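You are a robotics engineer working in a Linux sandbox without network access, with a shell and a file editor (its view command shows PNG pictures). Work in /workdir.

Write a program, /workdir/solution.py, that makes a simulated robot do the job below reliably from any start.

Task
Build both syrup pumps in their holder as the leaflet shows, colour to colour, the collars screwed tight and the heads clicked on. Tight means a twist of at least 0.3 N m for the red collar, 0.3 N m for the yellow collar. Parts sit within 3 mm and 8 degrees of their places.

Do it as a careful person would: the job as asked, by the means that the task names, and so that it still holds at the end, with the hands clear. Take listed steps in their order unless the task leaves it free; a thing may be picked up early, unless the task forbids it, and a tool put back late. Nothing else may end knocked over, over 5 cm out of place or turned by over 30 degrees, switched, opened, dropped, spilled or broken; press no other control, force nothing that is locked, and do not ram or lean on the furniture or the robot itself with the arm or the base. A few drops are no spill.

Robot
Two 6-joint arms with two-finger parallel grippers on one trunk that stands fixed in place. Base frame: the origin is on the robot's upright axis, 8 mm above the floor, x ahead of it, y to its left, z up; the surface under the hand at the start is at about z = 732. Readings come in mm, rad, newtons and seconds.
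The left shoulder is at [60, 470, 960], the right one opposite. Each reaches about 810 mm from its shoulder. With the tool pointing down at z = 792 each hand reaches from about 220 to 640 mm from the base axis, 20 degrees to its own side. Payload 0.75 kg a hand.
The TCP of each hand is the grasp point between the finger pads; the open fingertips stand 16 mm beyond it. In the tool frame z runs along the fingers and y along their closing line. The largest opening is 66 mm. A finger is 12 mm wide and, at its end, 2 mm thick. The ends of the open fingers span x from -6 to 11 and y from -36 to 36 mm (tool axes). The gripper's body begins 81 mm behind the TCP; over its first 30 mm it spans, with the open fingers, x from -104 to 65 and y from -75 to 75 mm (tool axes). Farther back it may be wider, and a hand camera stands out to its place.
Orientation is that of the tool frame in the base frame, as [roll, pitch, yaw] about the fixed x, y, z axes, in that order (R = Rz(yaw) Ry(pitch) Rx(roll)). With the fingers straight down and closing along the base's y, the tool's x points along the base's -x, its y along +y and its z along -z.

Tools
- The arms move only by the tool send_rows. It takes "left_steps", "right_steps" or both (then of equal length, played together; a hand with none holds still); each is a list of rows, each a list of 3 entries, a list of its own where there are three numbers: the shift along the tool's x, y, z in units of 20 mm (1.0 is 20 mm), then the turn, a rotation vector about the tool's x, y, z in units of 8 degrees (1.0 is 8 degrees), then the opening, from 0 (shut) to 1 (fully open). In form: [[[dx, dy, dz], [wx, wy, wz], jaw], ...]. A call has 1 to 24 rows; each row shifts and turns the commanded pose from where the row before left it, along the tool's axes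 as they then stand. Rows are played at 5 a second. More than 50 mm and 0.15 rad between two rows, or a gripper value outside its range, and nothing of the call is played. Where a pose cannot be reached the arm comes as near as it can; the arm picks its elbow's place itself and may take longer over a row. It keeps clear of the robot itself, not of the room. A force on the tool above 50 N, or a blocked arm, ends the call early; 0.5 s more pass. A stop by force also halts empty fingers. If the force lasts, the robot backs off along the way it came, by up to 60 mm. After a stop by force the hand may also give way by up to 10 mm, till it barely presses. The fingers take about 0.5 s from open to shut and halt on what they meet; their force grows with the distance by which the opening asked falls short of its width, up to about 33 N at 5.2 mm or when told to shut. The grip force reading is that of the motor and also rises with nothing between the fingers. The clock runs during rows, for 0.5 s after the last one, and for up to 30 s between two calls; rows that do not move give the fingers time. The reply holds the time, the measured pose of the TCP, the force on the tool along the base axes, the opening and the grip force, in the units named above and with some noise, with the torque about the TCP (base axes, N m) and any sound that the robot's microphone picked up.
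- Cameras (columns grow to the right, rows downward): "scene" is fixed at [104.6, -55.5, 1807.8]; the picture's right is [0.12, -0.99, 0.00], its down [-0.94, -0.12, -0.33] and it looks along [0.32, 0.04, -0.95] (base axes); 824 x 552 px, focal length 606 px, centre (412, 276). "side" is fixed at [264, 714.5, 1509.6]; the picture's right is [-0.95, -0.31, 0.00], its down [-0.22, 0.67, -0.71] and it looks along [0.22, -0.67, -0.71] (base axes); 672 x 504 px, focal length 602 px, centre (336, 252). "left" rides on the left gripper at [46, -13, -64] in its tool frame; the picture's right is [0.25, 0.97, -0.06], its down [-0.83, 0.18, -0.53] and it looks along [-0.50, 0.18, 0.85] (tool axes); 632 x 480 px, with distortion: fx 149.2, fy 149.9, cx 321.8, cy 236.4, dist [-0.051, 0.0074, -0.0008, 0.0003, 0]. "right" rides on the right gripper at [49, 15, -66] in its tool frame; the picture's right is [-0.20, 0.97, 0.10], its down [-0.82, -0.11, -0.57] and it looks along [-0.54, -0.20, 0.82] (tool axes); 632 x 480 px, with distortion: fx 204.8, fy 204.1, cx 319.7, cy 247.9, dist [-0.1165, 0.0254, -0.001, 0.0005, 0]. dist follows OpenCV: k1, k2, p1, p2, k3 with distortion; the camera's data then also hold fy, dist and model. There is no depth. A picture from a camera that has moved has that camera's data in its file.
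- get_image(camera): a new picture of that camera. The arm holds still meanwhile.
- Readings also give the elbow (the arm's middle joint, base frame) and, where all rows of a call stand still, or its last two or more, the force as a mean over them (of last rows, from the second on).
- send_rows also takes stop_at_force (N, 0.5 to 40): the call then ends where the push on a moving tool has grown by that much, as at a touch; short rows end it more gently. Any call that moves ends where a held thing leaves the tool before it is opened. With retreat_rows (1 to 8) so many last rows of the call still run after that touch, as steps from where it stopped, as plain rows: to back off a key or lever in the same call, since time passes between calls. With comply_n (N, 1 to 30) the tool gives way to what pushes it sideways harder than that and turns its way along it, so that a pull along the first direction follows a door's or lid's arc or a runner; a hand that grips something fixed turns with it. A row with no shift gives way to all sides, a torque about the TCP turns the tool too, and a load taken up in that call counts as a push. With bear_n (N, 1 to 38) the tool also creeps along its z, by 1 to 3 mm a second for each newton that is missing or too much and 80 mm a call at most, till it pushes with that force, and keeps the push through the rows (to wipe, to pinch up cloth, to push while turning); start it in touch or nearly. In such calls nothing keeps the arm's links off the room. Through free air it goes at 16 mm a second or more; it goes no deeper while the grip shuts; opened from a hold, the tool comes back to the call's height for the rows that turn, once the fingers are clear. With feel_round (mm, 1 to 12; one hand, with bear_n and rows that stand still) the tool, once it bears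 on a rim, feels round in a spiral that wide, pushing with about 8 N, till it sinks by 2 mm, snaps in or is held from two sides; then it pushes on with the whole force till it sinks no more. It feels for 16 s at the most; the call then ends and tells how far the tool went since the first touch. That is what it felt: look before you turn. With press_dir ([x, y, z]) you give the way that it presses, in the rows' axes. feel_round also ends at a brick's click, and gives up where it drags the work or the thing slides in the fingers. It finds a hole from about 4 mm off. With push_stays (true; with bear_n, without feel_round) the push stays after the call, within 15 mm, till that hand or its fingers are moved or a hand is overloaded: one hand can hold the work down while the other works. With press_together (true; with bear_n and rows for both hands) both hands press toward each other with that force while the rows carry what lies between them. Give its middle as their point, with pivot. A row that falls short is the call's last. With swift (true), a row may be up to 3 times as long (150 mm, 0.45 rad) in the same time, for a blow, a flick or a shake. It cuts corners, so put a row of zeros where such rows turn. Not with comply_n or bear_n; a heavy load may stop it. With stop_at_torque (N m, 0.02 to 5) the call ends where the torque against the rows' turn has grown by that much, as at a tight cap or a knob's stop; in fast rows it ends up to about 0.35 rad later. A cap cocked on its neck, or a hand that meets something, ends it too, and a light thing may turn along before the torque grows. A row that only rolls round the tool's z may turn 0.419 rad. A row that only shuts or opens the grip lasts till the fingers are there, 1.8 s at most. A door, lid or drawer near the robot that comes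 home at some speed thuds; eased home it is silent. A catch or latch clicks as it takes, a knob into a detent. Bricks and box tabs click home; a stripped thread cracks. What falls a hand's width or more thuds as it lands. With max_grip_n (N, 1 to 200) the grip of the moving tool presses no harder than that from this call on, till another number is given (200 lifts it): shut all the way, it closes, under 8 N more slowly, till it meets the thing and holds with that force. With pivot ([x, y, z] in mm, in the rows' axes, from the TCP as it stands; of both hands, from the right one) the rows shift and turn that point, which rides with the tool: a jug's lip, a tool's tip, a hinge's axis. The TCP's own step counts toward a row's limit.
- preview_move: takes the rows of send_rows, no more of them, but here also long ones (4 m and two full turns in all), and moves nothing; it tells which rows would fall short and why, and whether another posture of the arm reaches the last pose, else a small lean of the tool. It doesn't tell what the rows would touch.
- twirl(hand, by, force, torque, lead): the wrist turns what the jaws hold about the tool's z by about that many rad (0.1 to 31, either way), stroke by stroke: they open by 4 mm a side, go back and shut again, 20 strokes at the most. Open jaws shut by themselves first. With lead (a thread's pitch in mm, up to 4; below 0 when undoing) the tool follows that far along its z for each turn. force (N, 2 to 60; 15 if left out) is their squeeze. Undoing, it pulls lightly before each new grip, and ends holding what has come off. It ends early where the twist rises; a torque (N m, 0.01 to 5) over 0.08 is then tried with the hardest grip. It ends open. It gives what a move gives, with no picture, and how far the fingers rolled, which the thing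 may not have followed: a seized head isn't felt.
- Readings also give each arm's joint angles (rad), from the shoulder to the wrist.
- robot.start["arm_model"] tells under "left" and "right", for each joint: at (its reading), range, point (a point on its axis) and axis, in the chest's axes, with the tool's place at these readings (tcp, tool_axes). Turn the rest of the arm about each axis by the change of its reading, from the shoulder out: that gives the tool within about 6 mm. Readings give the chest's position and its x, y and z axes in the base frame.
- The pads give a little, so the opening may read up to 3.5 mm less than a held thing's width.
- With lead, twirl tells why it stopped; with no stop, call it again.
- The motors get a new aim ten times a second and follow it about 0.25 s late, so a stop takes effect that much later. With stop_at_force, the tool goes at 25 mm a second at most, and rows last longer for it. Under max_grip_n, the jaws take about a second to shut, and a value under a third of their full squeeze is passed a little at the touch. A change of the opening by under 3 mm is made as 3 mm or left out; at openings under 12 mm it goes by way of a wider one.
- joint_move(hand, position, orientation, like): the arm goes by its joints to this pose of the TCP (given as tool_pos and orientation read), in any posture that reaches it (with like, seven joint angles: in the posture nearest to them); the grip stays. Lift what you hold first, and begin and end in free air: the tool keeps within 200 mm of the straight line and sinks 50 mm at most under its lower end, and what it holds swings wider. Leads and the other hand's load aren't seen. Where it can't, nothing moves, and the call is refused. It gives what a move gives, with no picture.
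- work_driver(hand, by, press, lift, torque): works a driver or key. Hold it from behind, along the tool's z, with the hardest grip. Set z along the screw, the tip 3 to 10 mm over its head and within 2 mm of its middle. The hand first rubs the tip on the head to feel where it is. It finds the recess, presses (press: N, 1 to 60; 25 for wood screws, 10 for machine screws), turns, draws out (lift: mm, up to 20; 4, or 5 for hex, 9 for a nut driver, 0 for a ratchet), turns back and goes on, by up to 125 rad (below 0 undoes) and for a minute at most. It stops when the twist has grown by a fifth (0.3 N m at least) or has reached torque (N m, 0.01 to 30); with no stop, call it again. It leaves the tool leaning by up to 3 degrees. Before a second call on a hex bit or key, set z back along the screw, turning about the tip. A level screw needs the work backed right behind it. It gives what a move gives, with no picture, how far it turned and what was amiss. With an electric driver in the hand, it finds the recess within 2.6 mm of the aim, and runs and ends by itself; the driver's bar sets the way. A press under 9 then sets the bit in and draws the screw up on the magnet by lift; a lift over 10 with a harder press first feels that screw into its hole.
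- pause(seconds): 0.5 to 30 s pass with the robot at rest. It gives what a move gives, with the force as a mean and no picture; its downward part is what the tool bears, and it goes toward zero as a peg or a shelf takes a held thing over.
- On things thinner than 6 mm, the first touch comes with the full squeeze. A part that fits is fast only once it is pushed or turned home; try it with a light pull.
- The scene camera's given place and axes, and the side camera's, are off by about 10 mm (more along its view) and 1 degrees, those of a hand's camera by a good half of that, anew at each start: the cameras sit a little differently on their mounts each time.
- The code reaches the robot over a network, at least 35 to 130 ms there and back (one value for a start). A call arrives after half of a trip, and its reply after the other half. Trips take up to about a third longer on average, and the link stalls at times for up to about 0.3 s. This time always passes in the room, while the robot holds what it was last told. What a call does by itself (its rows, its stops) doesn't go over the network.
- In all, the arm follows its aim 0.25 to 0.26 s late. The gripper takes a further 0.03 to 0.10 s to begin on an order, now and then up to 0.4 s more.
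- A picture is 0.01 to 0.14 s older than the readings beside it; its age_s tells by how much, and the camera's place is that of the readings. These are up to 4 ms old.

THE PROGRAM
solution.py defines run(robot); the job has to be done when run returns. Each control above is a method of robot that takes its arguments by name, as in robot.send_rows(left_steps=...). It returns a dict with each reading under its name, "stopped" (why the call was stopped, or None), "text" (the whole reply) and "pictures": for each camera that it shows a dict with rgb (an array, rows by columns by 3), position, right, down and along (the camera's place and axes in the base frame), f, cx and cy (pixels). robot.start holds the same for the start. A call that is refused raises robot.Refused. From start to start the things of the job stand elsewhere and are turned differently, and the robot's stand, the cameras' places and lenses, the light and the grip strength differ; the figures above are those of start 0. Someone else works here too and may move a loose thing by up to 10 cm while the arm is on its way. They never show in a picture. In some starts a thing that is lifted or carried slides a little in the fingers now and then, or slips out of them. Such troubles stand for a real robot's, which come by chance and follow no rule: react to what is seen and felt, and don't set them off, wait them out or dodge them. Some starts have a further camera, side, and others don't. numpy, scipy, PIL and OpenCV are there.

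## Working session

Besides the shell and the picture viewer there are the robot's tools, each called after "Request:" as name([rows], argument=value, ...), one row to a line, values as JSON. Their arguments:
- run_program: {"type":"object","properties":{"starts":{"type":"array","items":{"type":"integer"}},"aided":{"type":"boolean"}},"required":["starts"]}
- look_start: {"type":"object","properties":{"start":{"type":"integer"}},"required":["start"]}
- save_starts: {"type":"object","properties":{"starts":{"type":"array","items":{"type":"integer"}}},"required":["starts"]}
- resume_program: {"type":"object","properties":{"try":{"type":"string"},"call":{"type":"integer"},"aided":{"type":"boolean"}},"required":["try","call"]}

Start 0 reads:
time_s: 0.0
left_tool_pos: [277.1, 79.1, 1071.8]
left_orientation: [3.129, -0.009, 3.136]
left_contact_force: [-0.2, 0.1, -0.4]
left_wrist_torque: [0.02, 0.0, 0.02]
left_grip_width: 66.0
left_grasp_force: 0.0
left_joint angles: [1.063, 0.332, 0.0, 1.08, 0.003, 1.745, 1.058]
left_elbow: [135.0, 334.9, 1224.1]
right_tool_pos: [381.7, -233.9, 1016.8]
right_orientation: [-3.131, -0.012, -3.136]
right_contact_force: [0.9, 0.2, 0.5]
right_wrist_torque: [-0.01, 0.01, 0.02]
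right_grip_width: 66.0
right_grasp_force: 0.0
right_joint angles: [0.634, 0.15, 0.0, 1.525, -0.002, 1.484, 0.628]
right_elbow: [144.1, -408.8, 1247.9]
chest position: [0.0, -0.1, 959.9]
chest axes: [[1.0, 0.0, 0.0], [0.0, 1.0, 0.0], [0.0, 0.0, 1.0]]
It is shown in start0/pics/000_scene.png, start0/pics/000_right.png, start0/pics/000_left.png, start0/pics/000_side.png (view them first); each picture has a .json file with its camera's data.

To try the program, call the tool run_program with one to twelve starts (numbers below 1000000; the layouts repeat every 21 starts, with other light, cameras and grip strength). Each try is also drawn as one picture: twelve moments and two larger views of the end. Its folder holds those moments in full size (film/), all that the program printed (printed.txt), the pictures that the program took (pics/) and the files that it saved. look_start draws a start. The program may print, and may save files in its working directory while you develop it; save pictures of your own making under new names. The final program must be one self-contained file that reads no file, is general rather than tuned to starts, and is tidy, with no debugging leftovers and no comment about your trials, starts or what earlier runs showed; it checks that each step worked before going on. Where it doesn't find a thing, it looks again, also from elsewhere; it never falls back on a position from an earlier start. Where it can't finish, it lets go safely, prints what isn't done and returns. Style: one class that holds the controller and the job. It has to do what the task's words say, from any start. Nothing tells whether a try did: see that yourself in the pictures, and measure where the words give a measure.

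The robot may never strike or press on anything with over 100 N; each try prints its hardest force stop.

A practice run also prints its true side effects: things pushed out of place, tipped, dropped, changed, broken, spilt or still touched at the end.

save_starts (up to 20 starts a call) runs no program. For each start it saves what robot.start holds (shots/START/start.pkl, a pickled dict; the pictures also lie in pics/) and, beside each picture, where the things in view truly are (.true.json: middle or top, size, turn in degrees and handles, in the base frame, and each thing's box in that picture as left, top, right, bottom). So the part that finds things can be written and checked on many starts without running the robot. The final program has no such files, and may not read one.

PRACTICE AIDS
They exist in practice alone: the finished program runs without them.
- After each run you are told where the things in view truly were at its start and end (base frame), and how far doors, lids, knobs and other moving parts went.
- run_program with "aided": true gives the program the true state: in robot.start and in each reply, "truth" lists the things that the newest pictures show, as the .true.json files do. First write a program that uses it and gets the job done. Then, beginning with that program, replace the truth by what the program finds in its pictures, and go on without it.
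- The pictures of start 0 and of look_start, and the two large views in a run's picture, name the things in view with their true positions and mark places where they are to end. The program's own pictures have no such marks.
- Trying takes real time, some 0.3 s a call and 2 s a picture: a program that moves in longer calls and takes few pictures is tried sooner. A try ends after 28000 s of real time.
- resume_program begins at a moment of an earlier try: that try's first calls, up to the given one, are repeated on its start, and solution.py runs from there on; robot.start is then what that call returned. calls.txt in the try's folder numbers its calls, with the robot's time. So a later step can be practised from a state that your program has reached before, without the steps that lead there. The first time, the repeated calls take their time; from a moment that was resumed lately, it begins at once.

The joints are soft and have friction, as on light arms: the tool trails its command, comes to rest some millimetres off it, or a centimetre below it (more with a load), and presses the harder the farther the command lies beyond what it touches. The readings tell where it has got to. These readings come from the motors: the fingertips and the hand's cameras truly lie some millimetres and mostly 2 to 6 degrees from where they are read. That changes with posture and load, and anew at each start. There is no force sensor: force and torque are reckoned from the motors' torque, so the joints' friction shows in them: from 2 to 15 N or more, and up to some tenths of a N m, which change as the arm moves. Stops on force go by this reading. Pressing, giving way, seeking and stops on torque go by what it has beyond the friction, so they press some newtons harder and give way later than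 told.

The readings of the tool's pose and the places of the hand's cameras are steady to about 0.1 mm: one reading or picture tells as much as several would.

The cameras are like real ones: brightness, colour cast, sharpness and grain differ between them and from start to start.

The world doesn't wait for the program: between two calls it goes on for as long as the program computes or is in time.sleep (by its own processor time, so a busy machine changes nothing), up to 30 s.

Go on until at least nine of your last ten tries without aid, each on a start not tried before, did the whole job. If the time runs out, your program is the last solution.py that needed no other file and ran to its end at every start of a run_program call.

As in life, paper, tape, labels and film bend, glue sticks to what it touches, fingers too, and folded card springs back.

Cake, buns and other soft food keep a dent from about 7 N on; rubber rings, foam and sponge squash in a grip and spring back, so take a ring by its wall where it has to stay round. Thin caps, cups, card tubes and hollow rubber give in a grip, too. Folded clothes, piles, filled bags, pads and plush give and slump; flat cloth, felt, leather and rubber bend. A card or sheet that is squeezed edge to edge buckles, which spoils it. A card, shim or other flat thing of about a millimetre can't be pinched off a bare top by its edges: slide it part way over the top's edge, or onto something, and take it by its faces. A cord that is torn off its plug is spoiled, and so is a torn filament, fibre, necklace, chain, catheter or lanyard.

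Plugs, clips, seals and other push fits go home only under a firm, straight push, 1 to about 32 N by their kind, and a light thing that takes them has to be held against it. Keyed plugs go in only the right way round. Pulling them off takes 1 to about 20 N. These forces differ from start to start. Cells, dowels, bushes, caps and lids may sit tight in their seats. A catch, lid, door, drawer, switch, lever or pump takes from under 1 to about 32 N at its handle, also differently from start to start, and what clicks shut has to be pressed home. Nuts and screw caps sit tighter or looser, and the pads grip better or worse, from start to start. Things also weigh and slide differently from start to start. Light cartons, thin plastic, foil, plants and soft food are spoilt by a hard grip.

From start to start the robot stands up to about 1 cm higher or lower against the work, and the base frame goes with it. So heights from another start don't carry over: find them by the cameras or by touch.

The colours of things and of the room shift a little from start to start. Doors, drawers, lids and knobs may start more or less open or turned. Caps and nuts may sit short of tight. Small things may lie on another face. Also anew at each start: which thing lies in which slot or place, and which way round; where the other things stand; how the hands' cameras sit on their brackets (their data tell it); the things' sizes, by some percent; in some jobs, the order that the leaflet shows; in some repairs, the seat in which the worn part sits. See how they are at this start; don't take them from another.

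```bash
cd /workdir && ls -laR . | head -50 && cat start0/pics/*.json && nproc && free -g && python3 -c "import cv2, scipy, numpy, sys; print(cv2.__version__, scipy.__version__, numpy.__version__, sys.version)"
```

```text
.:
total 16
drwxr-xr-x  4 agent agent 4096 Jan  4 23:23 .
drwxr-xr-x 22 root  root  4096 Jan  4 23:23 ..
drwxr-xr-x  2 agent agent 4096 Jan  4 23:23 pics
drwxr-xr-x  3 agent agent 4096 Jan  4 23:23 start0

./pics:
total 8
drwxr-xr-x 2 agent agent 4096 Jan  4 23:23 .
drwxr-xr-x 4 agent agent 4096 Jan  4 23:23 ..

./start0:
total 12
drwxr-xr-x 3 agent agent 4096 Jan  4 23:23 .
drwxr-xr-x 4 agent agent 4096 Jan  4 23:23 ..
drwxr-xr-x 2 agent agent 4096 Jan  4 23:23 pics

./start0/pics:
total 1860
drwxr-xr-x 2 agent agent   4096 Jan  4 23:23 .
drwxr-xr-x 3 agent agent   4096 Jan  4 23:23 ..
-rw-r--r-- 1 agent agent    272 Jan  1  1970 000_left.json
-rw-r--r-- 1 agent agent 415552 Jan  1  1970 000_left.png
-rw-r--r-- 1 agent agent    274 Jan  1  1970 000_right.json
-rw-r--r-- 1 agent agent 384478 Jan  1  1970 000_right.png
-rw-r--r-- 1 agent agent    196 Jan  1  1970 000_scene.json
-rw-r--r-- 1 agent agent 637642 Jan  1  1970 000_scene.png
-rw-r--r-- 1 agent agent    194 Jan  1  1970 000_side.json
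-rw-r--r-- 1 agent agent 437011 Jan  1  1970 000_side.png
{"position": [230.6, 66.0, 1136.0], "right": [-0.2449, 0.967, 0.0705], "down": [0.8326, 0.1725, 0.5263], "along": [0.4969, 0.1877, -0.8473], "f": 149.2, "cx": 321.8, "cy": 236.4, "fy": 149.9, "dist": [-0.051, 0.0074, -0.0008, 0.0003, 0], "model": "radial", "age_s": 0.089}{"position": [332.9, -219.7, 1083.3], "right": [0.1934, 0.9746, -0.1126], "down": [0.8247, -0.0993, 0.5567], "along": [0.5314, -0.2005, -0.823], "f": 204.8, "cx": 319.7, "cy": 247.9, "fy": 204.1, "dist": [-0.1165, 0.0254, -0.001, 0.0005, 0], "model": "radial", "age_s": 0.1}{"position": [104.6, -55.5, 1807.8], "right": [0.1222, -0.9925, 0.0], "down": [-0.9381, -0.1155, -0.3266], "along": [0.3242, 0.0399, -0.9452], "f": 606.2, "cx": 412.0, "cy": 276.0, "age_s": 0.093}{"position": [264.0, 714.5, 1509.6], "right": [-0.9517, -0.307, 0.0], "down": [-0.2172, 0.6732, -0.7068], "along": [0.217, -0.6727, -0.7074], "f": 602.2, "cx": 336.0, "cy": 252.0, "age_s": 0.11}2
               total        used        free      shared  buff/cache   available
Mem:               3           0           3           0           0           3
Swap:              0           0           0
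4.12.0 1.16.1 2.3.5 3.13.15 (main, Aug  5 2026, 12:25:43) [GCC 15.3.0]
```

View /workdir/start0/pics/000_scene.png

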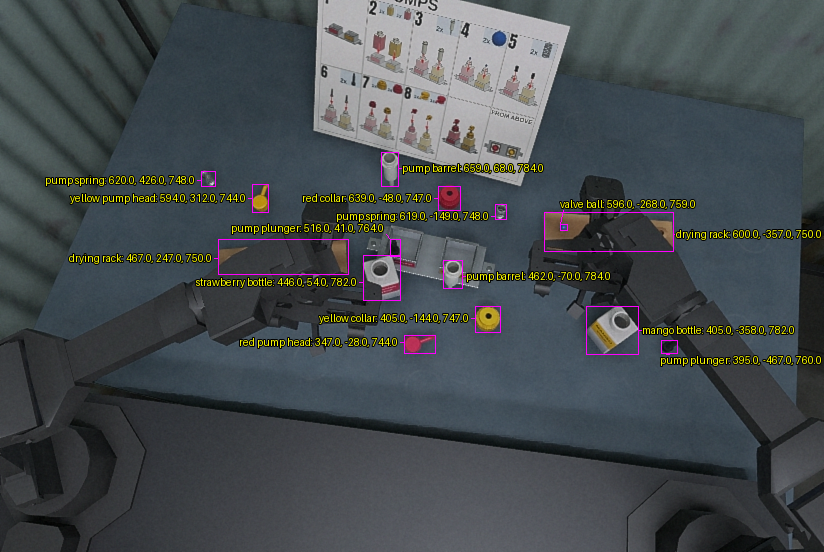

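View /workdir/start0/pics/000_right.png

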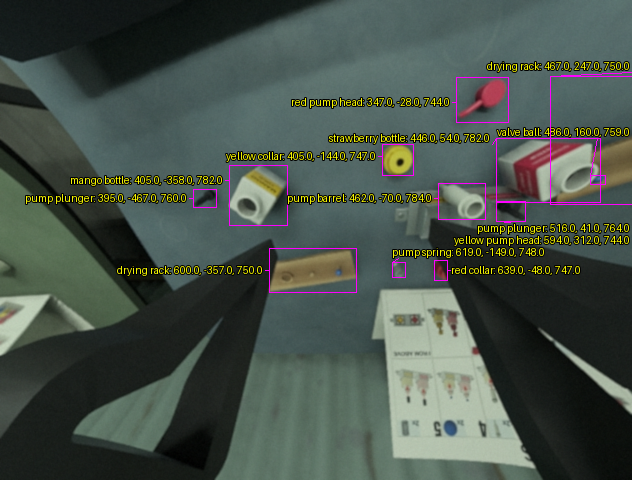

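View /workdir/start0/pics/000_left.png

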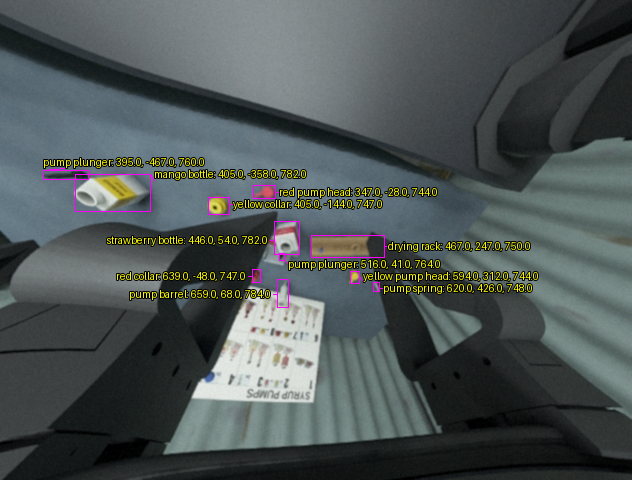

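View /workdir/start0/pics/000_side.png

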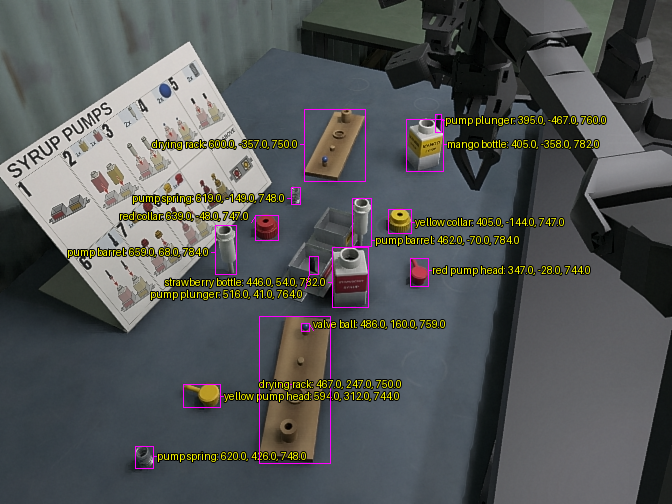

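Request:
save_starts(starts=[0,1,2,3,4,5,6,7,8,9,10,11,12,13,14,15,16,17,18,19])

```text
shots/0: start.pkl, pics/000_scene.true.json, pics/000_right.true.json, pics/000_left.true.json, pics/000_side.true.json
shots/1: start.pkl, pics/000_scene.true.json, pics/000_right.true.json, pics/000_left.true.json, pics/000_side.true.json
shots/2: start.pkl, pics/000_scene.true.json, pics/000_right.true.json, pics/000_left.true.json, pics/000_side.true.json
shots/3: start.pkl, pics/000_scene.true.json, pics/000_right.true.json, pics/000_left.true.json, pics/000_side.true.json
shots/4: start.pkl, pics/000_scene.true.json, pics/000_right.true.json, pics/000_left.true.json, pics/000_side.true.json
shots/5: start.pkl, pics/000_scene.true.json, pics/000_right.true.json, pics/000_left.true.json, pics/000_side.true.json
shots/6: start.pkl, pics/000_scene.true.json, pics/000_right.true.json, pics/000_left.true.json, pics/000_side.true.json
shots/7: start.pkl, pics/000_scene.true.json, pics/000_right.true.json, pics/000_left.true.json, pics/000_side.true.json
shots/8: start.pkl, pics/000_scene.true.json, pics/000_right.true.json, pics/000_left.true.json, pics/000_side.true.json
shots/9: start.pkl, pics/000_scene.true.json, pics/000_right.true.json, pics/000_left.true.json, pics/000_side.true.json
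shots/10: start.pkl, pics/000_scene.true.json, pics/000_right.true.json, pics/000_left.true.json, pics/000_side.true.json
shots/11: start.pkl, pics/000_scene.true.json, pics/000_right.true.json, pics/000_left.true.json, pics/000_side.true.json
shots/12: start.pkl, pics/000_scene.true.json, pics/000_right.true.json, pics/000_left.true.json, pics/000_side.true.json
shots/13: start.pkl, pics/000_scene.true.json, pics/000_right.true.json, pics/000_left.true.json, pics/000_side.true.json
shots/14: start.pkl, pics/000_scene.true.json, pics/000_right.true.json, pics/000_left.true.json, pics/000_side.true.json
shots/15: start.pkl, pics/000_scene.true.json, pics/000_right.true.json, pics/000_left.true.json, pics/000_side.true.json
shots/16: start.pkl, pics/000_scene.true.json, pics/000_right.true.json, pics/000_left.true.json, pics/000_side.true.json
shots/17: start.pkl, pics/000_scene.true.json, pics/000_right.true.json, pics/000_left.true.json, pics/000_side.true.json
shots/18: start.pkl, pics/000_scene.true.json, pics/000_right.true.json, pics/000_left.true.json, pics/000_side.true.json
shots/19: start.pkl, pics/000_scene.true.json, pics/000_right.true.json, pics/000_left.true.json, pics/000_side.true.json
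```

Request:
look_start(start=1)

```text
time_s: 0.0
left_tool_pos: [345.5, 70.2, 1026.2]
left_orientation: [3.128, -0.01, 3.138]
left_contact_force: [0.0, -0.5, -0.1]
left_wrist_torque: [0.03, 0.03, -0.01]
left_grip_width: 65.9
left_grasp_force: 0.1
left_joint angles: [0.951, 0.503, 0.0, 0.963, 0.0, 1.695, 0.946]
left_elbow: [174.0, 309.8, 1193.9]
right_tool_pos: [365.0, -201.6, 998.2]
right_orientation: [-3.131, -0.011, -3.138]
right_contact_force: [-0.8, -0.2, -0.4]
right_wrist_torque: [-0.01, 0.02, -0.01]
right_grip_width: 65.9
right_grasp_force: 0.1
right_joint angles: [0.723, 0.182, 0.0, 1.543, 0.0, 1.431, 0.717]
right_elbow: [144.9, -395.0, 1244.1]
chest position: [0.1, -0.0, 960.1]
chest axes: [[1.0, 0.0001, 0.0], [-0.0001, 1.0, 0.0], [0.0, 0.0, 1.0]]
pictures: runs/002_start1/pics/000_scene.png, runs/002_start1/pics/000_right.png, runs/002_start1/pics/000_left.png, runs/002_start1/pics/000_side.png
```

```bash
cd /workdir && ls shots/0 shots/0/pics && python3 -c "
import json,pickle
d=json.load(open('shots/0/pics/000_side.true.json'))
print(type(d))
for x in (d if isinstance(d,list) else d.items()): print(x)
s=pickle.load(open('shots/0/start.pkl','rb'))
for k,v in s.items():
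    if k!='pictures': print(k,':',v)
for k,v in s['pictures'].items(): print(k,{a:b for a,b in v.items() if a!='rgb'})
"
```

```text
shots/0:
pics
start.pkl

shots/0/pics:
000_left.json
000_left.png
000_left.true.json
000_right.json
000_right.png
000_right.true.json
000_scene.json
000_scene.png
000_scene.true.json
000_side.json
000_side.png
000_side.true.json
<class 'dict'>
('time_s', 0.0)
('things', [{'name': 'strawberry bottle', 'centre': [446.0, 54.0, 782.0], 'size': [52.0, 52.0, 99.0], 'yaw': 113.0, 'tilt': 0, 'foot_top_z': [732.0, 831.0], 'box': [332, 247, 368, 307]}, {'name': 'pump barrel', 'centre': [659.0, 68.0, 784.0], 'size': [33.0, 31.0, 103.0], 'yaw': 47.0, 'tilt': 0, 'foot_top_z': [732.0, 835.0], 'box': [215, 225, 236, 274]}, {'name': 'valve ball', 'centre': [486.0, 160.0, 759.0], 'size': [13.0, 13.0, 13.0], 'yaw': -78.0, 'tilt': 0, 'foot_top_z': [752.0, 765.0], 'box': [301, 323, 309, 331]}, {'name': 'pump spring', 'centre': [620.0, 426.0, 748.0], 'size': [18.0, 17.0, 31.0], 'yaw': 113.0, 'tilt': 0, 'foot_top_z': [732.0, 764.0], 'box': [135, 446, 153, 468]}, {'name': 'pump plunger', 'centre': [516.0, 41.0, 764.0], 'size': [18.0, 18.0, 55.0], 'yaw': 22.0, 'tilt': 0, 'foot_top_z': [736.0, 791.0], 'box': [309, 256, 318, 274]}, {'name': 'mango bottle', 'centre': [405.0, -358.0, 782.0], 'size': [52.0, 52.0, 99.0], 'yaw': -138.0, 'tilt': 0, 'foot_top_z': [732.0, 831.0], 'box': [406, 119, 443, 171]}, {'name': 'pump barrel', 'centre': [462.0, -70.0, 784.0], 'size': [33.0, 31.0, 103.0], 'yaw': -32.0, 'tilt': 0, 'foot_top_z': [732.0, 835.0], 'box': [352, 198, 371, 246]}, {'name': 'valve ball', 'centre': [596.0, -268.0, 759.0], 'size': [13.0, 13.0, 13.0], 'yaw': -88.0, 'tilt': 0, 'foot_top_z': [752.0, 765.0]}, {'name': 'pump spring', 'centre': [619.0, -149.0, 748.0],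 'size': [18.0, 17.0, 31.0], 'yaw': 10.0, 'tilt': 0, 'foot_top_z': [732.0, 764.0], 'box': [291, 187, 300, 204]}, {'name': 'pump plunger', 'centre': [395.0, -467.0, 760.0], 'size': [18.0, 18.0, 55.0], 'yaw': 13.0, 'tilt': 0, 'foot_top_z': [732.0, 787.0], 'box': [435, 114, 441, 132]}, {'name': 'red collar', 'centre': [639.0, -48.0, 747.0], 'size': [43.0, 43.0, 29.0], 'yaw': -132.0, 'tilt': 0, 'foot_top_z': [732.0, 762.0], 'box': [255, 215, 278, 240]}, {'name': 'red pump head', 'centre': [347.0, -28.0, 744.0], 'size': [29.0, 58.0, 23.0], 'yaw': 29.0, 'tilt': 0, 'foot_top_z': [732.0, 755.0], 'box': [410, 258, 428, 286]}, {'name': 'yellow collar', 'centre': [405.0, -144.0, 747.0], 'size': [43.0, 43.0, 29.0], 'yaw': -14.0, 'tilt': 0, 'foot_top_z': [732.0, 762.0], 'box': [388, 209, 411, 233]}, {'name': 'yellow pump head', 'centre': [594.0, 312.0, 744.0], 'size': [29.0, 58.0, 23.0], 'yaw': 87.0, 'tilt': 0, 'foot_top_z': [732.0, 755.0], 'box': [183, 384, 220, 407]}, {'name': 'drying rack', 'centre': [600.0, -357.0, 750.0], 'size': [241.0, 73.0, 36.0], 'yaw': -88.0, 'tilt': 0, 'foot_top_z': [732.0, 768.0], 'box': [304, 109, 365, 181]}, {'name': 'drying rack', 'centre': [467.0, 247.0, 750.0], 'size': [241.0, 73.0, 36.0], 'yaw': -78.0, 'tilt': 0, 'foot_top_z': [732.0, 768.0], 'box': [259, 316, 330, 463]}])
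stopped : None
text : time_s: 0.0
left_tool_pos: [277.1, 79.1, 1071.8]
left_orientation: [3.129, -0.009, 3.136]
left_contact_force: [-0.2, 0.1, -0.4]
left_wrist_torque: [0.02, 0.0, 0.02]
left_grip_width: 66.0
left_grasp_force: 0.0
left_joint angles: [1.063, 0.332, 0.0, 1.08, 0.003, 1.745, 1.058]
left_elbow: [135.0, 334.9, 1224.1]
right_tool_pos: [381.7, -233.9, 1016.8]
right_orientation: [-3.131, -0.012, -3.136]
right_contact_force: [0.9, 0.2, 0.5]
right_wrist_torque: [-0.01, 0.01, 0.02]
right_grip_width: 66.0
right_grasp_force: 0.0
right_joint angles: [0.634, 0.15, 0.0, 1.525, -0.002, 1.484, 0.628]
right_elbow: [144.1, -408.8, 1247.9]
chest position: [0.0, -0.1, 959.9]
chest axes: [[1.0, 0.0, 0.0], [0.0, 1.0, 0.0], [0.0, 0.0, 1.0]]
time_s : 0.0
left_tool_pos : [277.1, 79.1, 1071.8]
left_orientation : [3.129, -0.009, 3.136]
left_contact_force : [-0.2, 0.1, -0.4]
left_wrist_torque : [0.02, 0.0, 0.02]
left_grip_width : 66.0
left_grasp_force : 0.0
left_joint angles : [1.063, 0.332, 0.0, 1.08, 0.003, 1.745, 1.058]
left_elbow : [135.0, 334.9, 1224.1]
right_tool_pos : [381.7, -233.9, 1016.8]
right_orientation : [-3.131, -0.012, -3.136]
right_contact_force : [0.9, 0.2, 0.5]
right_wrist_torque : [-0.01, 0.01, 0.02]
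right_grip_width : 66.0
right_grasp_force : 0.0
right_joint angles : [0.634, 0.15, 0.0, 1.525, -0.002, 1.484, 0.628]
right_elbow : [144.1, -408.8, 1247.9]
chest position : [0.0, -0.1, 959.9]
chest axes : [[1.0, 0.0, 0.0], [0.0, 1.0, 0.0], [0.0, 0.0, 1.0]]
arm_model : {'left': {'at': [1.06256, 0.33196, 0.0, 1.08018, 0.00297, 1.74481, 1.05767], 'range': [[-3.05433, 3.05433], [-1.81514, 1.22173], [0.0, 0.0], [0.03491, 3.10669], [-3.05433, 3.05433], [-1.8326, 2.19911], [-3.05433, 3.05433]], 'point': [[60.0, 470.0, -48.0], [60.0, 470.0, 0.0], [60.0, 470.0, 0.0], [135.0, 335.4, 264.2], [231.1, 162.9, 295.8], [279.1, 76.6, 311.6], [278.0, 77.9, 206.9]], 'axis': [[0.0, 0.0, -1.0], [0.8736, 0.4866, 0.0], [0.0, 0.0, 0.0], [0.8736, 0.4866, 0.0], [-0.4805, 0.8627, -0.1579], [0.8739, 0.4862, -0.003], [0.0101, -0.0121, 0.9999]], 'slides': [False, False, False, False, False, False, False], 'tcp': [277.2, 79.0, 111.9], 'tool_axes': [[-0.9999, 0.0046, 0.0094], [0.0047, 0.9999, 0.012], [-0.0093, 0.0121, -0.9999]]}, 'right': {'at': [0.63425, 0.15027, 0.0, 1.52472, -0.0014, 1.48301, 0.62832], 'range': [[-3.05433, 3.05433], [-1.81514, 1.22173], [0.0, 0.0], [0.03491, 3.10669], [-3.05433, 3.05433], [-1.8326, 2.19911], [-3.05433, 3.05433]], 'point': [[60.0, -470.0, -48.1], [60.0, -470.0, 0.0], [60.0, -470.0, 0.0], [143.6, -408.5, 287.7], [303.8, -290.6, 266.9], [383.9, -231.7, 256.5], [382.6, -232.8, 151.8]], 'axis': [[0.0, 0.0, 1.0], [-0.5926, 0.8055, 0.0], [0.0, 0.0, 0.0], [-0.5926, 0.8055, 0.0], [0.8011, 0.5894, -0.104], [-0.5927, 0.8054, -0.0014], [-0.0123, -0.0108, -0.9999]], 'slides': [False, False, False, False, False, False, False], 'tcp': [381.5, -233.8, 56.8], 'tool_axes': [[-0.9999, -0.0053, 0.0116], [-0.0054, 0.9999, -0.0107], [-0.0115, -0.0108, -0.9999]]}}
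scene {'position': array([ 104.6,  -55.5, 1807.8]), 'right': array([ 0.1222, -0.9925,  0.    ]), 'down': array([-0.9381, -0.1155, -0.3266]), 'along': array([ 0.3242,  0.0399, -0.9452]), 'f': 606.2, 'cx': 412.0, 'cy': 276.0, 'age_s': 0.093}
right {'position': array([ 332.9, -219.7, 1083.3]), 'right': array([ 0.1934,  0.9746, -0.1126]), 'down': array([ 0.8247, -0.0993,  0.5567]), 'along': array([ 0.5314, -0.2005, -0.823 ]), 'f': 204.8, 'cx': 319.7, 'cy': 247.9, 'fy': 204.1, 'dist': array([-0.1165,  0.0254, -0.001 ,  0.0005,  0.    ]), 'model': 'radial', 'age_s': 0.1}
left {'position': array([ 230.6,   66. , 1136. ]), 'right': array([-0.2449,  0.967 ,  0.0705]), 'down': array([0.8326, 0.1725, 0.5263]), 'along': array([ 0.4969,  0.1877, -0.8473]), 'f': 149.2, 'cx': 321.8, 'cy': 236.4, 'fy': 149.9, 'dist': array([-0.051 ,  0.0074, -0.0008,  0.0003,  0.    ]), 'model': 'radial', 'age_s': 0.089}
side {'position': array([ 264. ,  714.5, 1509.6]), 'right': array([-0.9517, -0.307 ,  0.    ]), 'down': array([-0.2172,  0.6732, -0.7068]), 'along': array([ 0.217 , -0.6727, -0.7074]), 'f': 602.2, 'cx': 336.0, 'cy': 252.0, 'age_s': 0.11}
```

View /workdir/runs/002_start1/pics/000_scene.png

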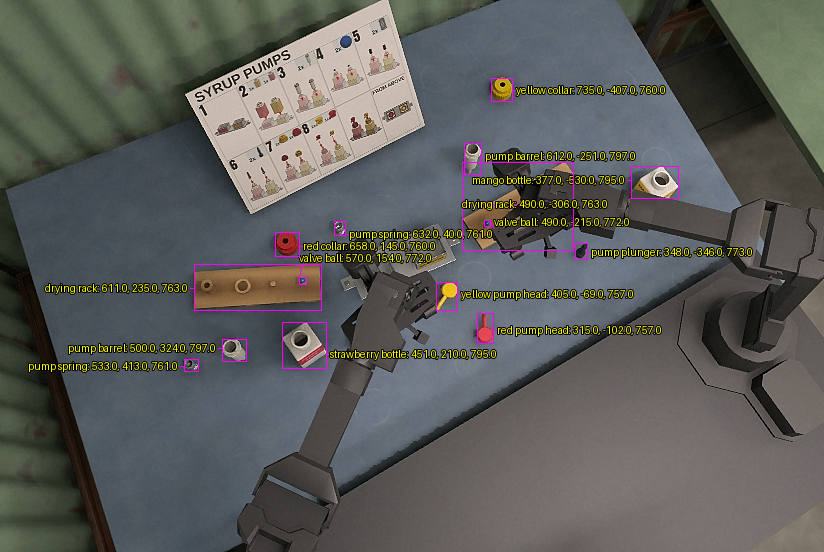

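View /workdir/runs/002_start1/pics/000_side.png

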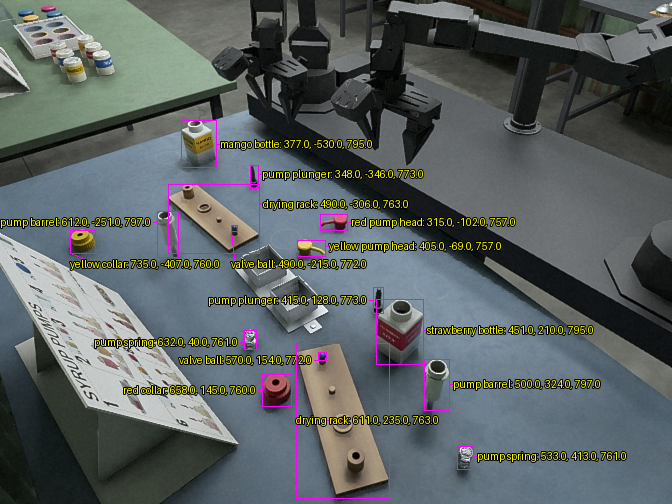

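```bash
cd /workdir && mkdir -p tmp && python3 -c "
import json,pickle,numpy as np
from PIL import Image
for s in range(20):
    st=pickle.load(open(f'shots/{s}/start.pkl','rb'))
    th={}
    for c in st['pictures']:
        for t in json.load(open(f'shots/{s}/pics/000_{c}.true.json'))['things']:
            th[(t['name'],tuple(t.get('centre',t.get('top',[0]))))]=t
    print('start',s,[(c,p['rgb'].shape[:2],p['f']) for c,p in st['pictures'].items()], st['pictures']['scene']['position'])
    if s<6:
      for k in sorted(th): 
        t=th[k];print('   ',t['name'],t.get('centre'),t['size'],t['yaw'],t['tilt'],t['foot_top_z'],{a:b for a,b in t.items() if a not in ('name','centre','size','yaw','tilt','foot_top_z','box')})
"

```

```text
start 0 [('scene', (552, 824), 606.2), ('right', (480, 632), 204.8), ('left', (480, 632), 149.2), ('side', (504, 672), 602.2)] [ 104.6  -55.5 1807.8]
    drying rack [467.0, 247.0, 750.0] [241.0, 73.0, 36.0] -78.0 0 [732.0, 768.0] {}
    drying rack [600.0, -357.0, 750.0] [241.0, 73.0, 36.0] -88.0 0 [732.0, 768.0] {}
    mango bottle [405.0, -358.0, 782.0] [52.0, 52.0, 99.0] -138.0 0 [732.0, 831.0] {}
    pump barrel [462.0, -70.0, 784.0] [33.0, 31.0, 103.0] -32.0 0 [732.0, 835.0] {}
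    pump barrel [659.0, 68.0, 784.0] [33.0, 31.0, 103.0] 47.0 0 [732.0, 835.0] {}
    pump plunger [395.0, -467.0, 760.0] [18.0, 18.0, 55.0] 13.0 0 [732.0, 787.0] {}
    pump plunger [516.0, 41.0, 764.0] [18.0, 18.0, 55.0] 22.0 0 [736.0, 791.0] {}
    pump spring [619.0, -149.0, 748.0] [18.0, 17.0, 31.0] 10.0 0 [732.0, 764.0] {}
    pump spring [620.0, 426.0, 748.0] [18.0, 17.0, 31.0] 113.0 0 [732.0, 764.0] {}
    red collar [639.0, -48.0, 747.0] [43.0, 43.0, 29.0] -132.0 0 [732.0, 762.0] {}
    red pump head [347.0, -28.0, 744.0] [29.0, 58.0, 23.0] 29.0 0 [732.0, 755.0] {}
    strawberry bottle [446.0, 54.0, 782.0] [52.0, 52.0, 99.0] 113.0 0 [732.0, 831.0] {}
    valve ball [486.0, 160.0, 759.0] [13.0, 13.0, 13.0] -78.0 0 [752.0, 765.0] {}
    valve ball [596.0, -268.0, 759.0] [13.0, 13.0, 13.0] -88.0 0 [752.0, 765.0] {}
    yellow collar [405.0, -144.0, 747.0] [43.0, 43.0, 29.0] -14.0 0 [732.0, 762.0] {}
    yellow pump head [594.0, 312.0, 744.0] [29.0, 58.0, 23.0] 87.0 0 [732.0, 755.0] {}
start 1 [('scene', (552, 824), 758.3), ('right', (480, 632), 238.2), ('left', (480, 632), 203.7), ('side', (504, 672), 540.8)] [  96.2  171.2 2168.2]
    drying rack [490.0, -306.0, 763.0] [246.0, 75.0, 36.0] -90.0 0 [745.0, 781.0] {}
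    drying rack [611.0, 235.0, 763.0] [246.0, 75.0, 36.0] -116.0 0 [745.0, 781.0] {}
    mango bottle [377.0, -530.0, 795.0] [53.0, 53.0, 100.0] 2.0 0 [745.0, 846.0] {}
    pump barrel [500.0, 324.0, 797.0] [33.0, 32.0, 105.0] 1.0 0 [745.0, 850.0] {}
    pump barrel [612.0, -251.0, 797.0] [33.0, 32.0, 105.0] -127.0 0 [745.0, 850.0] {}
    pump plunger [348.0, -346.0, 773.0] [18.0, 18.0, 56.0] 149.0 0 [745.0, 801.0] {}
    pump plunger [415.0, 128.0, 773.0] [18.0, 18.0, 56.0] 13.0 0 [745.0, 801.0] {}
    pump spring [533.0, 413.0, 761.0] [18.0, 17.0, 32.0] -178.0 0 [745.0, 777.0] {}
    pump spring [632.0, 40.0, 761.0] [18.0, 17.0, 32.0] 122.0 0 [745.0, 777.0] {}
    red collar [658.0, 145.0, 760.0] [44.0, 44.0, 30.0] 152.0 0 [745.0, 775.0] {}
    red pump head [315.0, -102.0, 757.0] [30.0, 59.0, 24.0] 60.0 0 [745.0, 769.0] {}
    strawberry bottle [451.0, 210.0, 795.0] [53.0, 53.0, 100.0] 5.0 0 [745.0, 846.0] {}
    valve ball [490.0, -215.0, 772.0] [13.0, 13.0, 13.0] -90.0 0 [766.0, 778.0] {}
    valve ball [570.0, 154.0, 772.0] [13.0, 13.0, 13.0] -116.0 0 [766.0, 778.0] {}
    yellow collar [735.0, -407.0, 760.0] [44.0, 44.0, 30.0] -1.0 0 [745.0, 775.0] {}
    yellow pump head [405.0, -69.0, 757.0] [30.0, 59.0, 24.0] -154.0 0 [745.0, 769.0] {}
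start 2 [('scene', (552, 824), 490.1), ('right', (480, 632), 233.0), ('left', (480, 632), 163.1), ('side', (504, 672), 523.4)] [ 474.1  282.7 1752.1]
    drying rack [490.0, 217.0, 748.0] [232.0, 71.0, 34.0] -78.0 0 [731.0, 766.0] {}
    mango bottle [316.0, -262.0, 779.0] [51.0, 51.0, 95.0] -70.0 0 [731.0, 826.0] {}
    pump barrel [503.0, 412.0, 781.0] [31.0, 30.0, 99.0] 11.0 0 [731.0, 830.0] {}
    pump barrel [572.0, -288.0, 791.0] [31.0, 30.0, 99.0] 84.0 0 [741.0, 840.0] {}
    pump plunger [348.0, 352.0, 758.0] [17.0, 17.0, 53.0] -30.0 0 [731.0, 784.0] {}
    pump plunger [631.0, -150.0, 758.0] [17.0, 17.0, 53.0] -130.0 0 [731.0, 784.0] {}
    pump spring [578.0, -146.0, 746.0] [17.0, 17.0, 30.0] 29.0 0 [731.0, 762.0] {}
    pump spring [695.0, 183.0, 746.0] [17.0, 17.0, 30.0] 70.0 0 [731.0, 762.0] {}
    red collar [287.0, 203.0, 745.0] [41.0, 41.0, 28.0] -140.0 0 [731.0, 760.0] {}
    red pump head [580.0, -29.0, 742.0] [28.0, 56.0, 22.0] 150.0 0 [731.0, 754.0] {}
    strawberry bottle [628.0, 373.0, 779.0] [51.0, 51.0, 95.0] -38.0 0 [731.0, 826.0] {}
    valve ball [508.0, 133.0, 757.0] [12.0, 12.0, 12.0] -78.0 0 [751.0, 763.0] {}
    yellow collar [374.0, 17.0, 745.0] [41.0, 41.0, 28.0] 37.0 0 [731.0, 760.0] {}
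    yellow pump head [444.0, -164.0, 742.0] [28.0, 56.0, 22.0] 50.0 0 [731.0, 754.0] {}
start 3 [('scene', (552, 824), 498.5), ('right', (480, 632), 210.6), ('left', (480, 632), 228.7), ('side', (504, 672), 692.4)] [ 533.6 -171.3 1822.7]
    drying rack [603.0, 226.0, 767.0] [241.0, 73.0, 36.0] -96.0 0 [749.0, 785.0] {}
    drying rack [634.0, -260.0, 767.0] [241.0, 73.0, 36.0] -73.0 0 [749.0, 785.0] {}
    mango bottle [488.0, -220.0, 799.0] [52.0, 52.0, 98.0] 54.0 0 [750.0, 848.0] {}
    pump barrel [494.0, -303.0, 801.0] [32.0, 31.0, 103.0] 129.0 0 [749.0, 852.0] {}
    pump barrel [563.0, 433.0, 801.0] [32.0, 31.0, 103.0] -19.0 0 [749.0, 852.0] {}
    pump plunger [500.0, 359.0, 777.0] [18.0, 18.0, 54.0] -28.0 0 [749.0, 804.0] {}
    pump plunger [682.0, -344.0, 787.0] [18.0, 18.0, 54.0] 1.0 0 [760.0, 814.0] {}
    pump spring [409.0, -249.0, 765.0] [18.0, 17.0, 31.0] 19.0 0 [749.0, 781.0] {}
    pump spring [413.0, 209.0, 765.0] [18.0, 17.0, 31.0] -98.0 0 [749.0, 781.0] {}
    red collar [609.0, -19.0, 764.0] [43.0, 43.0, 29.0] 32.0 0 [749.0, 779.0] {}
    red pump head [367.0, 5.0, 761.0] [29.0, 58.0, 23.0] -123.0 0 [749.0, 773.0] {}
    strawberry bottle [358.0, 122.0, 799.0] [52.0, 52.0, 98.0] -21.0 0 [750.0, 848.0] {}
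    valve ball [609.0, -175.0, 776.0] [13.0, 13.0, 13.0] -73.0 0 [770.0, 782.0] {}
    yellow collar [415.0, -411.0, 764.0] [43.0, 43.0, 29.0] 68.0 0 [749.0, 779.0] {}
    yellow pump head [460.0, 302.0, 761.0] [29.0, 58.0, 23.0] 38.0 0 [749.0, 773.0] {}
start 4 [('scene', (552, 824), 582.6), ('right', (480, 632), 198.8), ('left', (480, 632), 267.9), ('side', (504, 672), 692.4)] [ 274.7 -157.3 1797.6]
    drying rack [447.0, 365.0, 750.0] [221.0, 67.0, 33.0] -83.0 0 [734.0, 767.0] {}
    drying rack [538.0, -214.0, 750.0] [221.0, 67.0, 33.0] -74.0 0 [734.0, 767.0] {}
    mango bottle [353.0, -298.0, 779.0] [48.0, 48.0, 90.0] -103.0 0 [734.0, 824.0] {}
    pump barrel [390.0, 170.0, 781.0] [30.0, 28.0, 94.0] -108.0 0 [734.0, 828.0] {}
    pump barrel [679.0, -257.0, 781.0] [30.0, 28.0, 94.0] 79.0 0 [734.0, 828.0] {}
    pump plunger [438.0, 307.0, 769.0] [16.0, 16.0, 50.0] 14.0 0 [744.0, 793.0] {}
    pump plunger [557.0, 102.0, 759.0] [16.0, 16.0, 50.0] -114.0 0 [734.0, 784.0] {}
    pump spring [575.0, 332.0, 748.0] [16.0, 16.0, 29.0] 48.0 0 [734.0, 763.0] {}
    pump spring [657.0, -158.0, 748.0] [16.0, 16.0, 29.0] -37.0 0 [734.0, 763.0] {}
    red collar [414.0, -99.0, 747.0] [39.0, 39.0, 27.0] 7.0 0 [734.0, 761.0] {}
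    red pump head [318.0, 18.0, 745.0] [27.0, 53.0, 21.0] -179.0 0 [734.0, 755.0] {}
    strawberry bottle [310.0, 298.0, 779.0] [48.0, 48.0, 90.0] 16.0 0 [734.0, 824.0] {}
    valve ball [457.0, 285.0, 758.0] [12.0, 12.0, 12.0] -83.0 0 [752.0, 764.0] {}
    valve ball [515.0, -136.0, 758.0] [12.0, 12.0, 12.0] -74.0 0 [752.0, 764.0] {}
    yellow collar [620.0, -105.0, 747.0] [39.0, 39.0, 27.0] -94.0 0 [734.0, 761.0] {}
    yellow pump head [327.0, 430.0, 745.0] [27.0, 53.0, 21.0] 33.0 0 [734.0, 755.0] {}
start 5 [('scene', (552, 824), 758.3), ('right', (480, 632), 213.8), ('left', (480, 632), 190.0), ('side', (504, 672), 518.4)] [ -41.9  181.5 2096.5]
    mango bottle [524.0, -207.0, 782.0] [52.0, 52.0, 98.0] -4.0 0 [733.0, 831.0] {}
    pump barrel [651.0, -77.0, 784.0] [32.0, 31.0, 102.0] -3.0 0 [733.0, 836.0] {}
    pump barrel [727.0, 142.0, 784.0] [32.0, 31.0, 102.0] 68.0 0 [733.0, 836.0] {}
    pump plunger [437.0, 95.0, 760.0] [18.0, 18.0, 54.0] -142.0 0 [733.0, 788.0] {}
    pump plunger [607.0, 460.0, 760.0] [18.0, 18.0, 54.0] 144.0 0 [733.0, 788.0] {}
    pump spring [540.0, -422.0, 749.0] [18.0, 17.0, 31.0] -109.0 0 [733.0, 765.0] {}
    pump spring [565.0, 469.0, 749.0] [18.0, 17.0, 31.0] 34.0 0 [733.0, 765.0] {}
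    red collar [376.0, -23.0, 748.0] [43.0, 43.0, 29.0] 113.0 0 [733.0, 762.0] {}
    red pump head [474.0, 216.0, 745.0] [29.0, 57.0, 23.0] 144.0 0 [733.0, 756.0] {}
    strawberry bottle [389.0, 389.0, 782.0] [52.0, 52.0, 98.0] 128.0 0 [733.0, 831.0] {}
    valve ball [712.0, -169.0, 760.0] [13.0, 13.0, 13.0] -108.0 0 [753.0, 766.0] {}
    valve ball [729.0, 255.0, 760.0] [13.0, 13.0, 13.0] -83.0 0 [753.0, 766.0] {}
    yellow collar [305.0, -330.0, 748.0] [43.0, 43.0, 29.0] 11.0 0 [733.0, 762.0] {}
    yellow pump head [451.0, -87.0, 745.0] [29.0, 57.0, 23.0] -153.0 0 [733.0, 756.0] {}
start 6 [('scene', (552, 824), 617.9), ('right', (480, 632), 234.3), ('left', (480, 632), 233.8), ('side', (504, 672), 543.3)] [ 550.6 -121.2 1784.5]
start 7 [('scene', (552, 824), 569.3), ('right', (480, 632), 220.2), ('left', (480, 632), 234.3), ('side', (504, 672), 539.8)] [ 478.3  192.5 1820.1]
start 8 [('scene', (552, 824), 750.6), ('right', (480, 632), 179.8), ('left', (480, 632), 188.6), ('side', (504, 672), 574.8)] [ 757.4   86.8 2203.8]
start 9 [('scene', (552, 824), 758.3), ('right', (480, 632), 208.0), ('left', (480, 632), 212.0), ('side', (504, 672), 538.5)] [  34.5  258.3 2107.9]
start 10 [('scene', (552, 824), 758.3), ('right', (480, 632), 262.6), ('left', (480, 632), 230.6), ('side', (504, 672), 692.4)] [ 129.3   78.2 2204.5]
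start 11 [('scene', (552, 824), 658.6), ('right', (480, 632), 233.4), ('left', (480, 632), 190.7), ('side', (504, 672), 594.3)] [ 617.6   41.5 1766.9]
start 12 [('scene', (552, 824), 664.0), ('right', (480, 632), 221.8), ('left', (480, 632), 182.5), ('side', (504, 672), 582.4)] [ 199.5  176.2 1756.6]
start 13 [('scene', (552, 824), 543.7), ('right', (480, 632), 226.7), ('left', (480, 632), 191.9), ('side', (504, 672), 565.0)] [ 438.5  161.7 1844.8]
start 14 [('scene', (552, 824), 664.2), ('right', (480, 632), 203.2), ('left', (480, 632), 206.0), ('side', (504, 672), 524.8)] [ 173.   229.2 1876.1]
start 15 [('scene', (552, 824), 758.3), ('right', (480, 632), 204.5), ('left', (480, 632), 208.7), ('side', (504, 672), 544.0)] [  89.1  -27.9 2132.5]
start 16 [('scene', (552, 824), 758.3), ('right', (480, 632), 175.4), ('left', (480, 632), 197.0), ('side', (504, 672), 692.4)] [ 101.2  147.4 2154.7]
start 17 [('scene', (552, 824), 758.3), ('right', (480, 632), 217.1), ('left', (480, 632), 177.5), ('side', (504, 672), 692.4)] [ 594.3  147.6 2194.9]
start 18 [('scene', (552, 824), 758.3), ('right', (480, 632), 211.1), ('left', (480, 632), 245.3), ('side', (504, 672), 469.6)] [  88.1   41.  2153.5]
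start 19 [('scene', (552, 824), 426.1), ('right', (480, 632), 218.0), ('left', (480, 632), 207.0), ('side', (504, 672), 597.7)] [ 200.   201.7 1747.5]
```

```bash
cd /workdir && python3 -c "
from PIL import Image
for k in range(0,20,4):
    W=Image.new('RGB',(824*2,552*2))
    for i in range(4):
        im=Image.open(f'shots/{k+i}/pics/000_scene.png'); W.paste(im,((i%2)*824,(i//2)*552))
    W.save(f'tmp/sc{k}.png')
im=Image.open('shots/0/pics/000_scene.png').crop((300,0,580,200)).resize((1400,1000),Image.LANCZOS).save('tmp/leaf0.png')
"

```

```text
(no output)
```

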